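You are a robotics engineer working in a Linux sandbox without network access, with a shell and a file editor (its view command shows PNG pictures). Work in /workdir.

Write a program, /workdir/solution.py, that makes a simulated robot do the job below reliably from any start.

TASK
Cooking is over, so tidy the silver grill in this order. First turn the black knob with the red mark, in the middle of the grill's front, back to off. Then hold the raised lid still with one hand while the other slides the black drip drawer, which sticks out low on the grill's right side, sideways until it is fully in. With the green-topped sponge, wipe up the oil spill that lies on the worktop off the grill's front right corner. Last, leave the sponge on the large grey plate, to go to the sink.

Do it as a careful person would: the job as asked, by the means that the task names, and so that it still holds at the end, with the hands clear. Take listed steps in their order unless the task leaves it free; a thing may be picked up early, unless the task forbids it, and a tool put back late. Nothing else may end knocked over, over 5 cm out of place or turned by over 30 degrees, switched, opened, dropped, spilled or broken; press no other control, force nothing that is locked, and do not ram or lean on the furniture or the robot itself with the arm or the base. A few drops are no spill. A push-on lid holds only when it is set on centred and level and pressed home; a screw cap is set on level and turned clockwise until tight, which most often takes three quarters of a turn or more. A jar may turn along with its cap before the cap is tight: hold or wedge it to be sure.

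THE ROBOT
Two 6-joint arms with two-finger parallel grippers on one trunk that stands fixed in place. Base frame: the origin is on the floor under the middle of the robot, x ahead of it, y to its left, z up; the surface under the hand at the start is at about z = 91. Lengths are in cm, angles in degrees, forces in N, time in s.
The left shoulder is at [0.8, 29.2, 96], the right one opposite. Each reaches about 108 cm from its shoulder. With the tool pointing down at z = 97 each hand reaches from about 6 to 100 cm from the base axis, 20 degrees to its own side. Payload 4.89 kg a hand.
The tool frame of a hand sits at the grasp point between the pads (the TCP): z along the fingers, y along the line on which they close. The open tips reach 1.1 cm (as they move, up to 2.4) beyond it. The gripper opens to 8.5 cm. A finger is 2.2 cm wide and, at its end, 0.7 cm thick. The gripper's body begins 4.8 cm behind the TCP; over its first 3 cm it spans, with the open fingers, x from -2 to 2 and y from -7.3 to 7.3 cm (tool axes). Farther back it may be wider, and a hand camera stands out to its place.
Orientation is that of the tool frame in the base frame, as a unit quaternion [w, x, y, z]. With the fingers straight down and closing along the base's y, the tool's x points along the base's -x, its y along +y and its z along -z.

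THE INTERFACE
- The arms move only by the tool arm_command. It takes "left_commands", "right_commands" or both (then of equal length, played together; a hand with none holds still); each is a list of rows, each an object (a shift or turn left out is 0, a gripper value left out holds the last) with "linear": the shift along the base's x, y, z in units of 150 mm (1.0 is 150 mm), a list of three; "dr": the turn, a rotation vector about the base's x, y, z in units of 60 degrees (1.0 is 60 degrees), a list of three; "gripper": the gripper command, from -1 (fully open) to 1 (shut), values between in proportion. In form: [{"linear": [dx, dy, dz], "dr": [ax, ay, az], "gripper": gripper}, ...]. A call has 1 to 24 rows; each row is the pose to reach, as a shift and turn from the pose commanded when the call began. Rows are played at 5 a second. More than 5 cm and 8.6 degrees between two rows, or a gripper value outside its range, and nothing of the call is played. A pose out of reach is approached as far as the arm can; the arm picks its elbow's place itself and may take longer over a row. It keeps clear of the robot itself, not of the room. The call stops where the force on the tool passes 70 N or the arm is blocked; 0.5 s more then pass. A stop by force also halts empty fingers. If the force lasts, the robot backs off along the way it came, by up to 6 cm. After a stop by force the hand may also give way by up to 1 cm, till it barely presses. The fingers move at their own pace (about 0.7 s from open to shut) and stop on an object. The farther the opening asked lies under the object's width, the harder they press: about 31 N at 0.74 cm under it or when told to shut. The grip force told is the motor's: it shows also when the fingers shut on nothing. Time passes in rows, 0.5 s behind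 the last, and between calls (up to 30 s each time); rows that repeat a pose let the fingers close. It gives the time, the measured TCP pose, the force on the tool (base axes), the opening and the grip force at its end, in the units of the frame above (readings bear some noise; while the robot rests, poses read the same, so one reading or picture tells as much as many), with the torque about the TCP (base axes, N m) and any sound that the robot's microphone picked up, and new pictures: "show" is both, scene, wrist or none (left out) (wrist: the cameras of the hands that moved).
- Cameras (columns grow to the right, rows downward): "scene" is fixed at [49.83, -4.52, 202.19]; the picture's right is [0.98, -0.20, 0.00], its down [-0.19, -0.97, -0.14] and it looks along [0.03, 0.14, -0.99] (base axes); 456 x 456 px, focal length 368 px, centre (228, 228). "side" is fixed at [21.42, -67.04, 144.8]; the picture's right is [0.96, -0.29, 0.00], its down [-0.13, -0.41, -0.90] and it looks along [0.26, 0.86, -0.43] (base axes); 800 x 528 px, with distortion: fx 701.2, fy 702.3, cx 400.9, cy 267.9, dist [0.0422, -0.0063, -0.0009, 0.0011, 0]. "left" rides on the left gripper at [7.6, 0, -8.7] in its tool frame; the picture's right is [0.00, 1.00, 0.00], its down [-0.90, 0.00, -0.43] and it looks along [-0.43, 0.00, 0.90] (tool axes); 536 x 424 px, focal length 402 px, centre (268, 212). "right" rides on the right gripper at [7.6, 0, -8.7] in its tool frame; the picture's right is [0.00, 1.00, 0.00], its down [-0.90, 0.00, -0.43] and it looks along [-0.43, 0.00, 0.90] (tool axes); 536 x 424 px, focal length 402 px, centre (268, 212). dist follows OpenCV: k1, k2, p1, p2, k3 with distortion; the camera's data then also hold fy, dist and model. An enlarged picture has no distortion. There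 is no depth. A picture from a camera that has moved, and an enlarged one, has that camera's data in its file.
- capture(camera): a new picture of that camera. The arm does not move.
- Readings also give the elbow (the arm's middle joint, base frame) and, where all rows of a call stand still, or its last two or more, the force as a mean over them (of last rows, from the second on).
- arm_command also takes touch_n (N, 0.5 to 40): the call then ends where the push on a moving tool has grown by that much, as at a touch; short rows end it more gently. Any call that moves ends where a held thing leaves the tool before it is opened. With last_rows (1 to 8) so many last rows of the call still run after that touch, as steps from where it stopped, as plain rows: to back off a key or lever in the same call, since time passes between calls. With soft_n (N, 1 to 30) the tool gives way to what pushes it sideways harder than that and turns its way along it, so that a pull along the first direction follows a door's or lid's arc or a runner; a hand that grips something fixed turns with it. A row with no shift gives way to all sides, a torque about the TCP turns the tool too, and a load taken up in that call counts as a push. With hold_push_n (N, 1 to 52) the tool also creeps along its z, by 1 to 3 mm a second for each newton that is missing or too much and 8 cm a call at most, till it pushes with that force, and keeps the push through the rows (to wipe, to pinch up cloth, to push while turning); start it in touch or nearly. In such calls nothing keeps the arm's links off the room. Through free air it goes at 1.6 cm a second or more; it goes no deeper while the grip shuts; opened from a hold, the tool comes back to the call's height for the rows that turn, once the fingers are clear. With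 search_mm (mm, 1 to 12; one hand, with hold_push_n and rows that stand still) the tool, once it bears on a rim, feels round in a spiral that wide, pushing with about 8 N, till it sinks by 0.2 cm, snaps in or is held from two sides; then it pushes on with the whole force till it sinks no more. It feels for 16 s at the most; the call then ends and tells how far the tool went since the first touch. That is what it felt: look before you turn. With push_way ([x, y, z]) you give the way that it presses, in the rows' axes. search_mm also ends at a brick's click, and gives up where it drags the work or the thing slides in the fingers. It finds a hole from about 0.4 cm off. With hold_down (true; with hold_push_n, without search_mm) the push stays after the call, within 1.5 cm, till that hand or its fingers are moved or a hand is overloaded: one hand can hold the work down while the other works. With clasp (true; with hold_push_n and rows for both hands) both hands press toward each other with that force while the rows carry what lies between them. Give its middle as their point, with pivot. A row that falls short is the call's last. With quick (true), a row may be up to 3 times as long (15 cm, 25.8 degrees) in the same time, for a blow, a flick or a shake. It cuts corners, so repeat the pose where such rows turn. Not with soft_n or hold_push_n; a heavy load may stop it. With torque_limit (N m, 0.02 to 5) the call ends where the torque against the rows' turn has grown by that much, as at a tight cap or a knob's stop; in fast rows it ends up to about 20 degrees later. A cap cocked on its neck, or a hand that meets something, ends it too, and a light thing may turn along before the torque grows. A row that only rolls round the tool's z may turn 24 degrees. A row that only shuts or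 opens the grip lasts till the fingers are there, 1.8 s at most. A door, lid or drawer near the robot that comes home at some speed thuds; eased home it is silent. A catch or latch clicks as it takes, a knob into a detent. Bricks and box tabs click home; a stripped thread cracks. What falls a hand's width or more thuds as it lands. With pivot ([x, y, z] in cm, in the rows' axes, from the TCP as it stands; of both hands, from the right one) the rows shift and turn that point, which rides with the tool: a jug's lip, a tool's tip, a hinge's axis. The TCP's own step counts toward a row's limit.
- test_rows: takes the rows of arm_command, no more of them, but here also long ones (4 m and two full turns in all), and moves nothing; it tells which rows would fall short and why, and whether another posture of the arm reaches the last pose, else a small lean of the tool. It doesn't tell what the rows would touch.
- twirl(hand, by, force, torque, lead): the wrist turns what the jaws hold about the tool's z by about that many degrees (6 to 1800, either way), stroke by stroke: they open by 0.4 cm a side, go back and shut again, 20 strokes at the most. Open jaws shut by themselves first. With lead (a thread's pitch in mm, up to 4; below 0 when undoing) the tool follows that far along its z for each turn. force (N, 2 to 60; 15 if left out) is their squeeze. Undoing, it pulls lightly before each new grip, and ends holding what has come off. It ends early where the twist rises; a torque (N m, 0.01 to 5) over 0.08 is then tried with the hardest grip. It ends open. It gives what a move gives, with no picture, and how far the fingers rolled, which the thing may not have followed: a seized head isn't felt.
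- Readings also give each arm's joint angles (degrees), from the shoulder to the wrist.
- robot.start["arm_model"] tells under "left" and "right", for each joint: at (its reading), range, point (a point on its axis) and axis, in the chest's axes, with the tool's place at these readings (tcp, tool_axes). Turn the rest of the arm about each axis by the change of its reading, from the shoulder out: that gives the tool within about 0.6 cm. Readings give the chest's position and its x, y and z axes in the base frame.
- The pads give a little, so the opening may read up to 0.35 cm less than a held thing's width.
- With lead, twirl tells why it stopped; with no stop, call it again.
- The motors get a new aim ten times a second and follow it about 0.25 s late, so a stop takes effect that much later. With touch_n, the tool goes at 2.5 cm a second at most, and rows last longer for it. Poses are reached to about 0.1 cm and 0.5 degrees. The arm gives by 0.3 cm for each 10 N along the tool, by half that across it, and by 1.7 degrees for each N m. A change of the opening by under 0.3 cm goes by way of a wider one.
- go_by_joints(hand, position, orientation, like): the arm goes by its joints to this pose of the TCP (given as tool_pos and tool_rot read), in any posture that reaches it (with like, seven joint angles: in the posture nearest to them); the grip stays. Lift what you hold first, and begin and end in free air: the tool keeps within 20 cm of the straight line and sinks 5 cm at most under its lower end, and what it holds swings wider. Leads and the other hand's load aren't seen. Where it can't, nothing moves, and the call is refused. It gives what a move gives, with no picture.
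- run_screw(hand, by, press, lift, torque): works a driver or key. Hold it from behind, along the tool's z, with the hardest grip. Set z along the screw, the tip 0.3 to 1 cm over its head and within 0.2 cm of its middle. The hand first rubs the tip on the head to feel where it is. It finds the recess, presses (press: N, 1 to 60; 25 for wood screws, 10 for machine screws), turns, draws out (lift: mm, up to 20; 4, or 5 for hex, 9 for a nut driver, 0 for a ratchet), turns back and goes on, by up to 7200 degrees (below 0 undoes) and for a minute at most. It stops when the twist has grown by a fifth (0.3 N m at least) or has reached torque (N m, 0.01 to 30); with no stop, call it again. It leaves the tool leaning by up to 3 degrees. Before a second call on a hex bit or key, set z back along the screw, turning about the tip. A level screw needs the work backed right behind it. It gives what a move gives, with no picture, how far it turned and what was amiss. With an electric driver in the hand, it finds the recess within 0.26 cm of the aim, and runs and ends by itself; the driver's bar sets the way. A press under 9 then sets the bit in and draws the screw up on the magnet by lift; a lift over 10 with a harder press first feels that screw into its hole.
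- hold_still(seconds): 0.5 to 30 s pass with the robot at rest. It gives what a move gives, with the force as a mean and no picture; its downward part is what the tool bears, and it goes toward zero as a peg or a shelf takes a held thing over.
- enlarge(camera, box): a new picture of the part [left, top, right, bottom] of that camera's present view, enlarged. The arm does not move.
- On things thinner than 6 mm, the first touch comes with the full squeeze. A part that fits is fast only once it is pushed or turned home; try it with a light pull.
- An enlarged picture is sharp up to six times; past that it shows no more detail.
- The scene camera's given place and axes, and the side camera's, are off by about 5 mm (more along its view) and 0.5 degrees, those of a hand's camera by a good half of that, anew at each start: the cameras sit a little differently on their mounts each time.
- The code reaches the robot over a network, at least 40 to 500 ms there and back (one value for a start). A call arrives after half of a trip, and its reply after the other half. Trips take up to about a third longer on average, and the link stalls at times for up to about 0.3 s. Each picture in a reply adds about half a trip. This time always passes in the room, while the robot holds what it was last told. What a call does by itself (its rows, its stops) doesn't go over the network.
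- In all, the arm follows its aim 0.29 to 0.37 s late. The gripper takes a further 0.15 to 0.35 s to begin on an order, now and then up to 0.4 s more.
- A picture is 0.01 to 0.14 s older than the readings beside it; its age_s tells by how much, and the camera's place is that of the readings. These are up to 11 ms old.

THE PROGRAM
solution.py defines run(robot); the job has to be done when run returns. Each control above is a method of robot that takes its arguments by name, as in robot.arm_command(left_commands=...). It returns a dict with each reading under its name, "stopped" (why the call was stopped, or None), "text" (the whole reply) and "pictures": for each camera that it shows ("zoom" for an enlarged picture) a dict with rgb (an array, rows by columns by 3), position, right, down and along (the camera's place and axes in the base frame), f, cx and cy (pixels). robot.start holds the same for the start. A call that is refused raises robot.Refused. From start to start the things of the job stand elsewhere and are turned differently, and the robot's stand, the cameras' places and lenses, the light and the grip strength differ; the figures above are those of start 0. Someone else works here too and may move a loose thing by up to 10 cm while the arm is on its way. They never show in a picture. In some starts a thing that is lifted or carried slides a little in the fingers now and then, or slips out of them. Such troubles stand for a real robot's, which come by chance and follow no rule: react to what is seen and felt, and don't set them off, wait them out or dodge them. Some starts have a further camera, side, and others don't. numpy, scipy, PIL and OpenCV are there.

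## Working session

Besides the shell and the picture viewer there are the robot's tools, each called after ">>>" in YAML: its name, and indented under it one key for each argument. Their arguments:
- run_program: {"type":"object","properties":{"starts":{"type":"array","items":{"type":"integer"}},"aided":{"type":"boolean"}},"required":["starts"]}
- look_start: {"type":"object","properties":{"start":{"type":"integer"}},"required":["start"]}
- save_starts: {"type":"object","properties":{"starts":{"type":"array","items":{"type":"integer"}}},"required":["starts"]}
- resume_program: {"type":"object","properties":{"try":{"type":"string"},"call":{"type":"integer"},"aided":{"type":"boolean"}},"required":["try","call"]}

Start 0 reads:
time_s: 0.0
left_tool_pos: [35.54, 15.64, 133.63]
left_tool_rot: [0.0, 0.0, 1.0, 0.0]
left_ft_force: [1.1, 0.1, -0.8]
left_wrist_torque: [0.01, 0.02, -0.03]
left_grip_width: 8.51
left_finger_force: 0.1
left_joint angles: [22.0, -8.9, 0.0, 68.5, 59.6, 90.0, 22.0]
left_elbow: [-0.36, 43.75, 137.95]
right_tool_pos: [37.14, -11.28, 133.62]
right_tool_rot: [0.0, 0.0, 1.0, 0.0]
right_ft_force: [0.4, -0.1, 1.4]
right_wrist_torque: [0.01, 0.0, -0.02]
right_grip_width: 8.52
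right_finger_force: 0.0
right_joint angles: [26.8, -3.3, 0.0, 63.6, 60.4, 90.0, 26.8]
right_elbow: [3.09, -42.65, 138.22]
chest position: [-0.02, 0.02, 95.98]
chest axes: [[1.0, -0.0002, 0.0], [0.0002, 1.0, 0.0], [0.0, 0.0, 1.0]]
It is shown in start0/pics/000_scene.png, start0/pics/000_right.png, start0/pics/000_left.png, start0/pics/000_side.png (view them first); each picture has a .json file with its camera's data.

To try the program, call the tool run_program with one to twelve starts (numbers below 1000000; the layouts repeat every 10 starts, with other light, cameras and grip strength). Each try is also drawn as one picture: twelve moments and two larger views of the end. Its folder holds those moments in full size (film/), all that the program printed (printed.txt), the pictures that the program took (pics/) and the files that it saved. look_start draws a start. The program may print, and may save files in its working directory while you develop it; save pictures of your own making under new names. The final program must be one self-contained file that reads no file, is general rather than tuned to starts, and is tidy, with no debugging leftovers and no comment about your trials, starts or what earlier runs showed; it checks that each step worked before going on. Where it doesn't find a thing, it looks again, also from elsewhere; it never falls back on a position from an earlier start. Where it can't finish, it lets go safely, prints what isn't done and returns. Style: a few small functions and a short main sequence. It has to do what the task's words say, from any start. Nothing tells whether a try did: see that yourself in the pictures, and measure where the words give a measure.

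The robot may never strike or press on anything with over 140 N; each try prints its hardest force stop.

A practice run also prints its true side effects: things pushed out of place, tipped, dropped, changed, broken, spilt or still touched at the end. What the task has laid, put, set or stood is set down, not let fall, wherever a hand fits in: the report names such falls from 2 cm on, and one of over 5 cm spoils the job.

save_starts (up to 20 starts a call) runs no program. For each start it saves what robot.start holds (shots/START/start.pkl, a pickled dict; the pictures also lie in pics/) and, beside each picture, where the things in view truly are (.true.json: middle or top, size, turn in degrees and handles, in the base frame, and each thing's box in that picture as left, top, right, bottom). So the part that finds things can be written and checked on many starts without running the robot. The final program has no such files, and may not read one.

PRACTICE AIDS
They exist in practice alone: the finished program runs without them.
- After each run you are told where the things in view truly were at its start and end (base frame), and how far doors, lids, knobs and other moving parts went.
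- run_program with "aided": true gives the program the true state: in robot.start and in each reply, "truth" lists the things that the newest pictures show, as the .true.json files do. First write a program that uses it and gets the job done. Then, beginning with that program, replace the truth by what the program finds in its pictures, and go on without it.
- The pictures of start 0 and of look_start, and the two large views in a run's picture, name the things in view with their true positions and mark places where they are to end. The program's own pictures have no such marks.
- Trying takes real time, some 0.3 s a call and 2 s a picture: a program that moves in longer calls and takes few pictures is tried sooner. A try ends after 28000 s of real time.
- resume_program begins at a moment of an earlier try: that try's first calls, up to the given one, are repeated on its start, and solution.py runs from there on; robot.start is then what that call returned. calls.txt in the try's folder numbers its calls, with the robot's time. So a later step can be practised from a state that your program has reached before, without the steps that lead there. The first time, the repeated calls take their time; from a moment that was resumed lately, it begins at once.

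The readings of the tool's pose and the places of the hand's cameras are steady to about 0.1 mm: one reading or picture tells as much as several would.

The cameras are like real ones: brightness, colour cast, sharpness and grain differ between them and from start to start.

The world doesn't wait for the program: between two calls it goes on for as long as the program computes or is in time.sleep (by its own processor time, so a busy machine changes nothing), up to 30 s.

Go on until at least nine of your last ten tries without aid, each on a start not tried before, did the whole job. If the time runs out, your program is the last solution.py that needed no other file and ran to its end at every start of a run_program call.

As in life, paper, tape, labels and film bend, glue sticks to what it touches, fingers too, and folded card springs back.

```bash
cd /workdir; ls -laR . | head -50; cat start0/pics/*.json; nproc; free -g; python3 -c "import cv2, scipy, numpy; print(cv2.__version__, scipy.__version__, numpy.__version__)"
```

```text
.:
total 16
drwxr-xr-x  4 agent agent 4096 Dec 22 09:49 .
drwxr-xr-x 22 root  root  4096 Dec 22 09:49 ..
drwxr-xr-x  2 agent agent 4096 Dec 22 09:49 pics
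drwxr-xr-x  3 agent agent 4096 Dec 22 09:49 start0

./pics:
total 8
drwxr-xr-x 2 agent agent 4096 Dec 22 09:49 .
drwxr-xr-x 4 agent agent 4096 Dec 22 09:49 ..

./start0:
total 12
drwxr-xr-x 3 agent agent 4096 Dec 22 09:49 .
drwxr-xr-x 4 agent agent 4096 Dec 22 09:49 ..
drwxr-xr-x 2 agent agent 4096 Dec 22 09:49 pics

./start0/pics:
total 1380
drwxr-xr-x 2 agent agent   4096 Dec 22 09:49 .
drwxr-xr-x 3 agent agent   4096 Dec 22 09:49 ..
-rw-r--r-- 1 agent agent    193 Jan  1  1970 000_left.json
-rw-r--r-- 1 agent agent 291871 Jan  1  1970 000_left.png
-rw-r--r-- 1 agent agent    195 Jan  1  1970 000_right.json
-rw-r--r-- 1 agent agent 247828 Jan  1  1970 000_right.png
-rw-r--r-- 1 agent agent    195 Jan  1  1970 000_scene.json
-rw-r--r-- 1 agent agent 317842 Jan  1  1970 000_scene.png
-rw-r--r-- 1 agent agent    274 Jan  1  1970 000_side.json
-rw-r--r-- 1 agent agent 523946 Jan  1  1970 000_side.png
{"position": [27.86, 15.62, 142.33], "right": [-0.0009, 1.0, -0.0003], "down": [0.9024, 0.001, 0.4308], "along": [0.4308, 0.0002, -0.9024], "f": 402.4, "cx": 268.0, "cy": 212.0, "age_s": 0.043}{"position": [29.57, -11.26, 142.44], "right": [-0.0008, 1.0, -0.0003], "down": [0.9022, 0.0009, 0.4312], "along": [0.4312, 0.0001, -0.9022], "f": 402.4, "cx": 268.0, "cy": 212.0, "age_s": 0.021}{"position": [49.83, -4.52, 202.19], "right": [0.9806, -0.1961, 0.0], "down": [-0.1941, -0.9706, -0.1426], "along": [0.028, 0.1399, -0.9898], "f": 368.2, "cx": 228.0, "cy": 228.0, "age_s": 0.113}{"position": [21.42, -67.04, 144.8], "right": [0.9561, -0.293, 0.0], "down": [-0.1264, -0.4124, -0.9022], "along": [0.2643, 0.8626, -0.4313], "f": 701.2, "cx": 400.9, "cy": 267.9, "fy": 702.3, "dist": [0.0422, -0.0063, -0.0009, 0.0011, 0], "model": "radial", "age_s": 0.055}2
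               total        used        free      shared  buff/cache   available
Mem:               3           0           3           0           0           3
Swap:              0           0           0
4.12.0 1.16.1 2.3.5
```

View /workdir/start0/pics/000_scene.png

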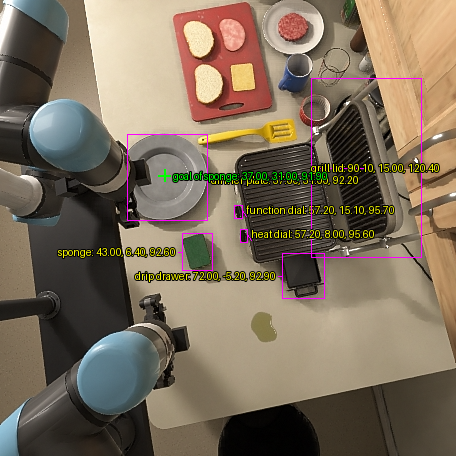

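View /workdir/start0/pics/000_side.png

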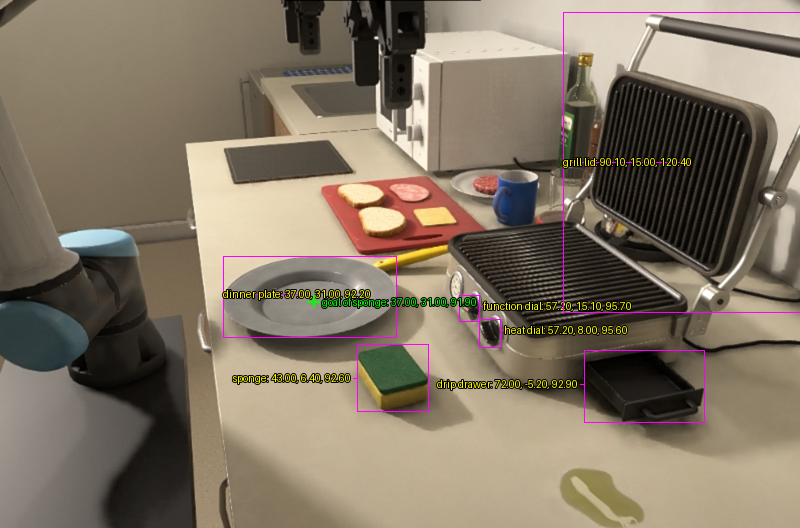

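View /workdir/start0/pics/000_right.png

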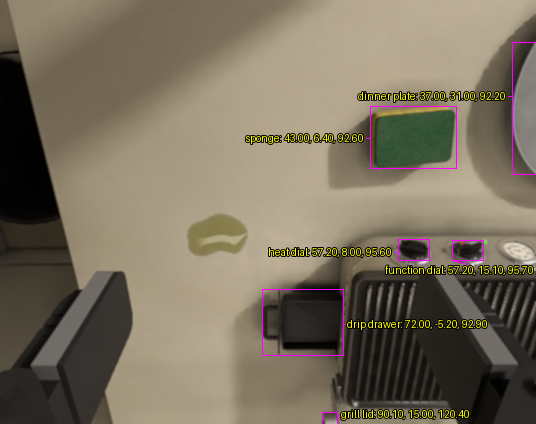

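View /workdir/start0/pics/000_left.png

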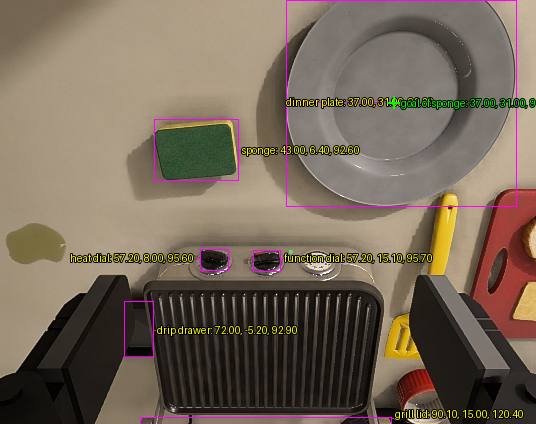

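>>> save_starts:
  starts: [0,1,2,3,4,5,6,7,8,9,10,11,12,13,14,15,16,17,18,19]

```text
shots/0: start.pkl, pics/000_scene.true.json, pics/000_right.true.json, pics/000_left.true.json, pics/000_side.true.json
shots/1: start.pkl, pics/000_scene.true.json, pics/000_right.true.json, pics/000_left.true.json, pics/000_side.true.json
shots/2: start.pkl, pics/000_scene.true.json, pics/000_right.true.json, pics/000_left.true.json, pics/000_side.true.json
shots/3: start.pkl, pics/000_scene.true.json, pics/000_right.true.json, pics/000_left.true.json, pics/000_side.true.json
shots/4: start.pkl, pics/000_scene.true.json, pics/000_right.true.json, pics/000_left.true.json, pics/000_side.true.json
shots/5: start.pkl, pics/000_scene.true.json, pics/000_right.true.json, pics/000_left.true.json, pics/000_side.true.json
shots/6: start.pkl, pics/000_scene.true.json, pics/000_right.true.json, pics/000_left.true.json, pics/000_side.true.json
shots/7: start.pkl, pics/000_scene.true.json, pics/000_right.true.json, pics/000_left.true.json, pics/000_side.true.json
shots/8: start.pkl, pics/000_scene.true.json, pics/000_right.true.json, pics/000_left.true.json, pics/000_side.true.json
shots/9: start.pkl, pics/000_scene.true.json, pics/000_right.true.json, pics/000_left.true.json, pics/000_side.true.json
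shots/10: start.pkl, pics/000_scene.true.json, pics/000_right.true.json, pics/000_left.true.json, pics/000_side.true.json
shots/11: start.pkl, pics/000_scene.true.json, pics/000_right.true.json, pics/000_left.true.json, pics/000_side.true.json
shots/12: start.pkl, pics/000_scene.true.json, pics/000_right.true.json, pics/000_left.true.json, pics/000_side.true.json
shots/13: start.pkl, pics/000_scene.true.json, pics/000_right.true.json, pics/000_left.true.json, pics/000_side.true.json
shots/14: start.pkl, pics/000_scene.true.json, pics/000_right.true.json, pics/000_left.true.json, pics/000_side.true.json
shots/15: start.pkl, pics/000_scene.true.json, pics/000_right.true.json, pics/000_left.true.json, pics/000_side.true.json
shots/16: start.pkl, pics/000_scene.true.json, pics/000_right.true.json, pics/000_left.true.json, pics/000_side.true.json
shots/17: start.pkl, pics/000_scene.true.json, pics/000_right.true.json, pics/000_left.true.json, pics/000_side.true.json
shots/18: start.pkl, pics/000_scene.true.json, pics/000_right.true.json, pics/000_left.true.json, pics/000_side.true.json
shots/19: start.pkl, pics/000_scene.true.json, pics/000_right.true.json, pics/000_left.true.json, pics/000_side.true.json
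```

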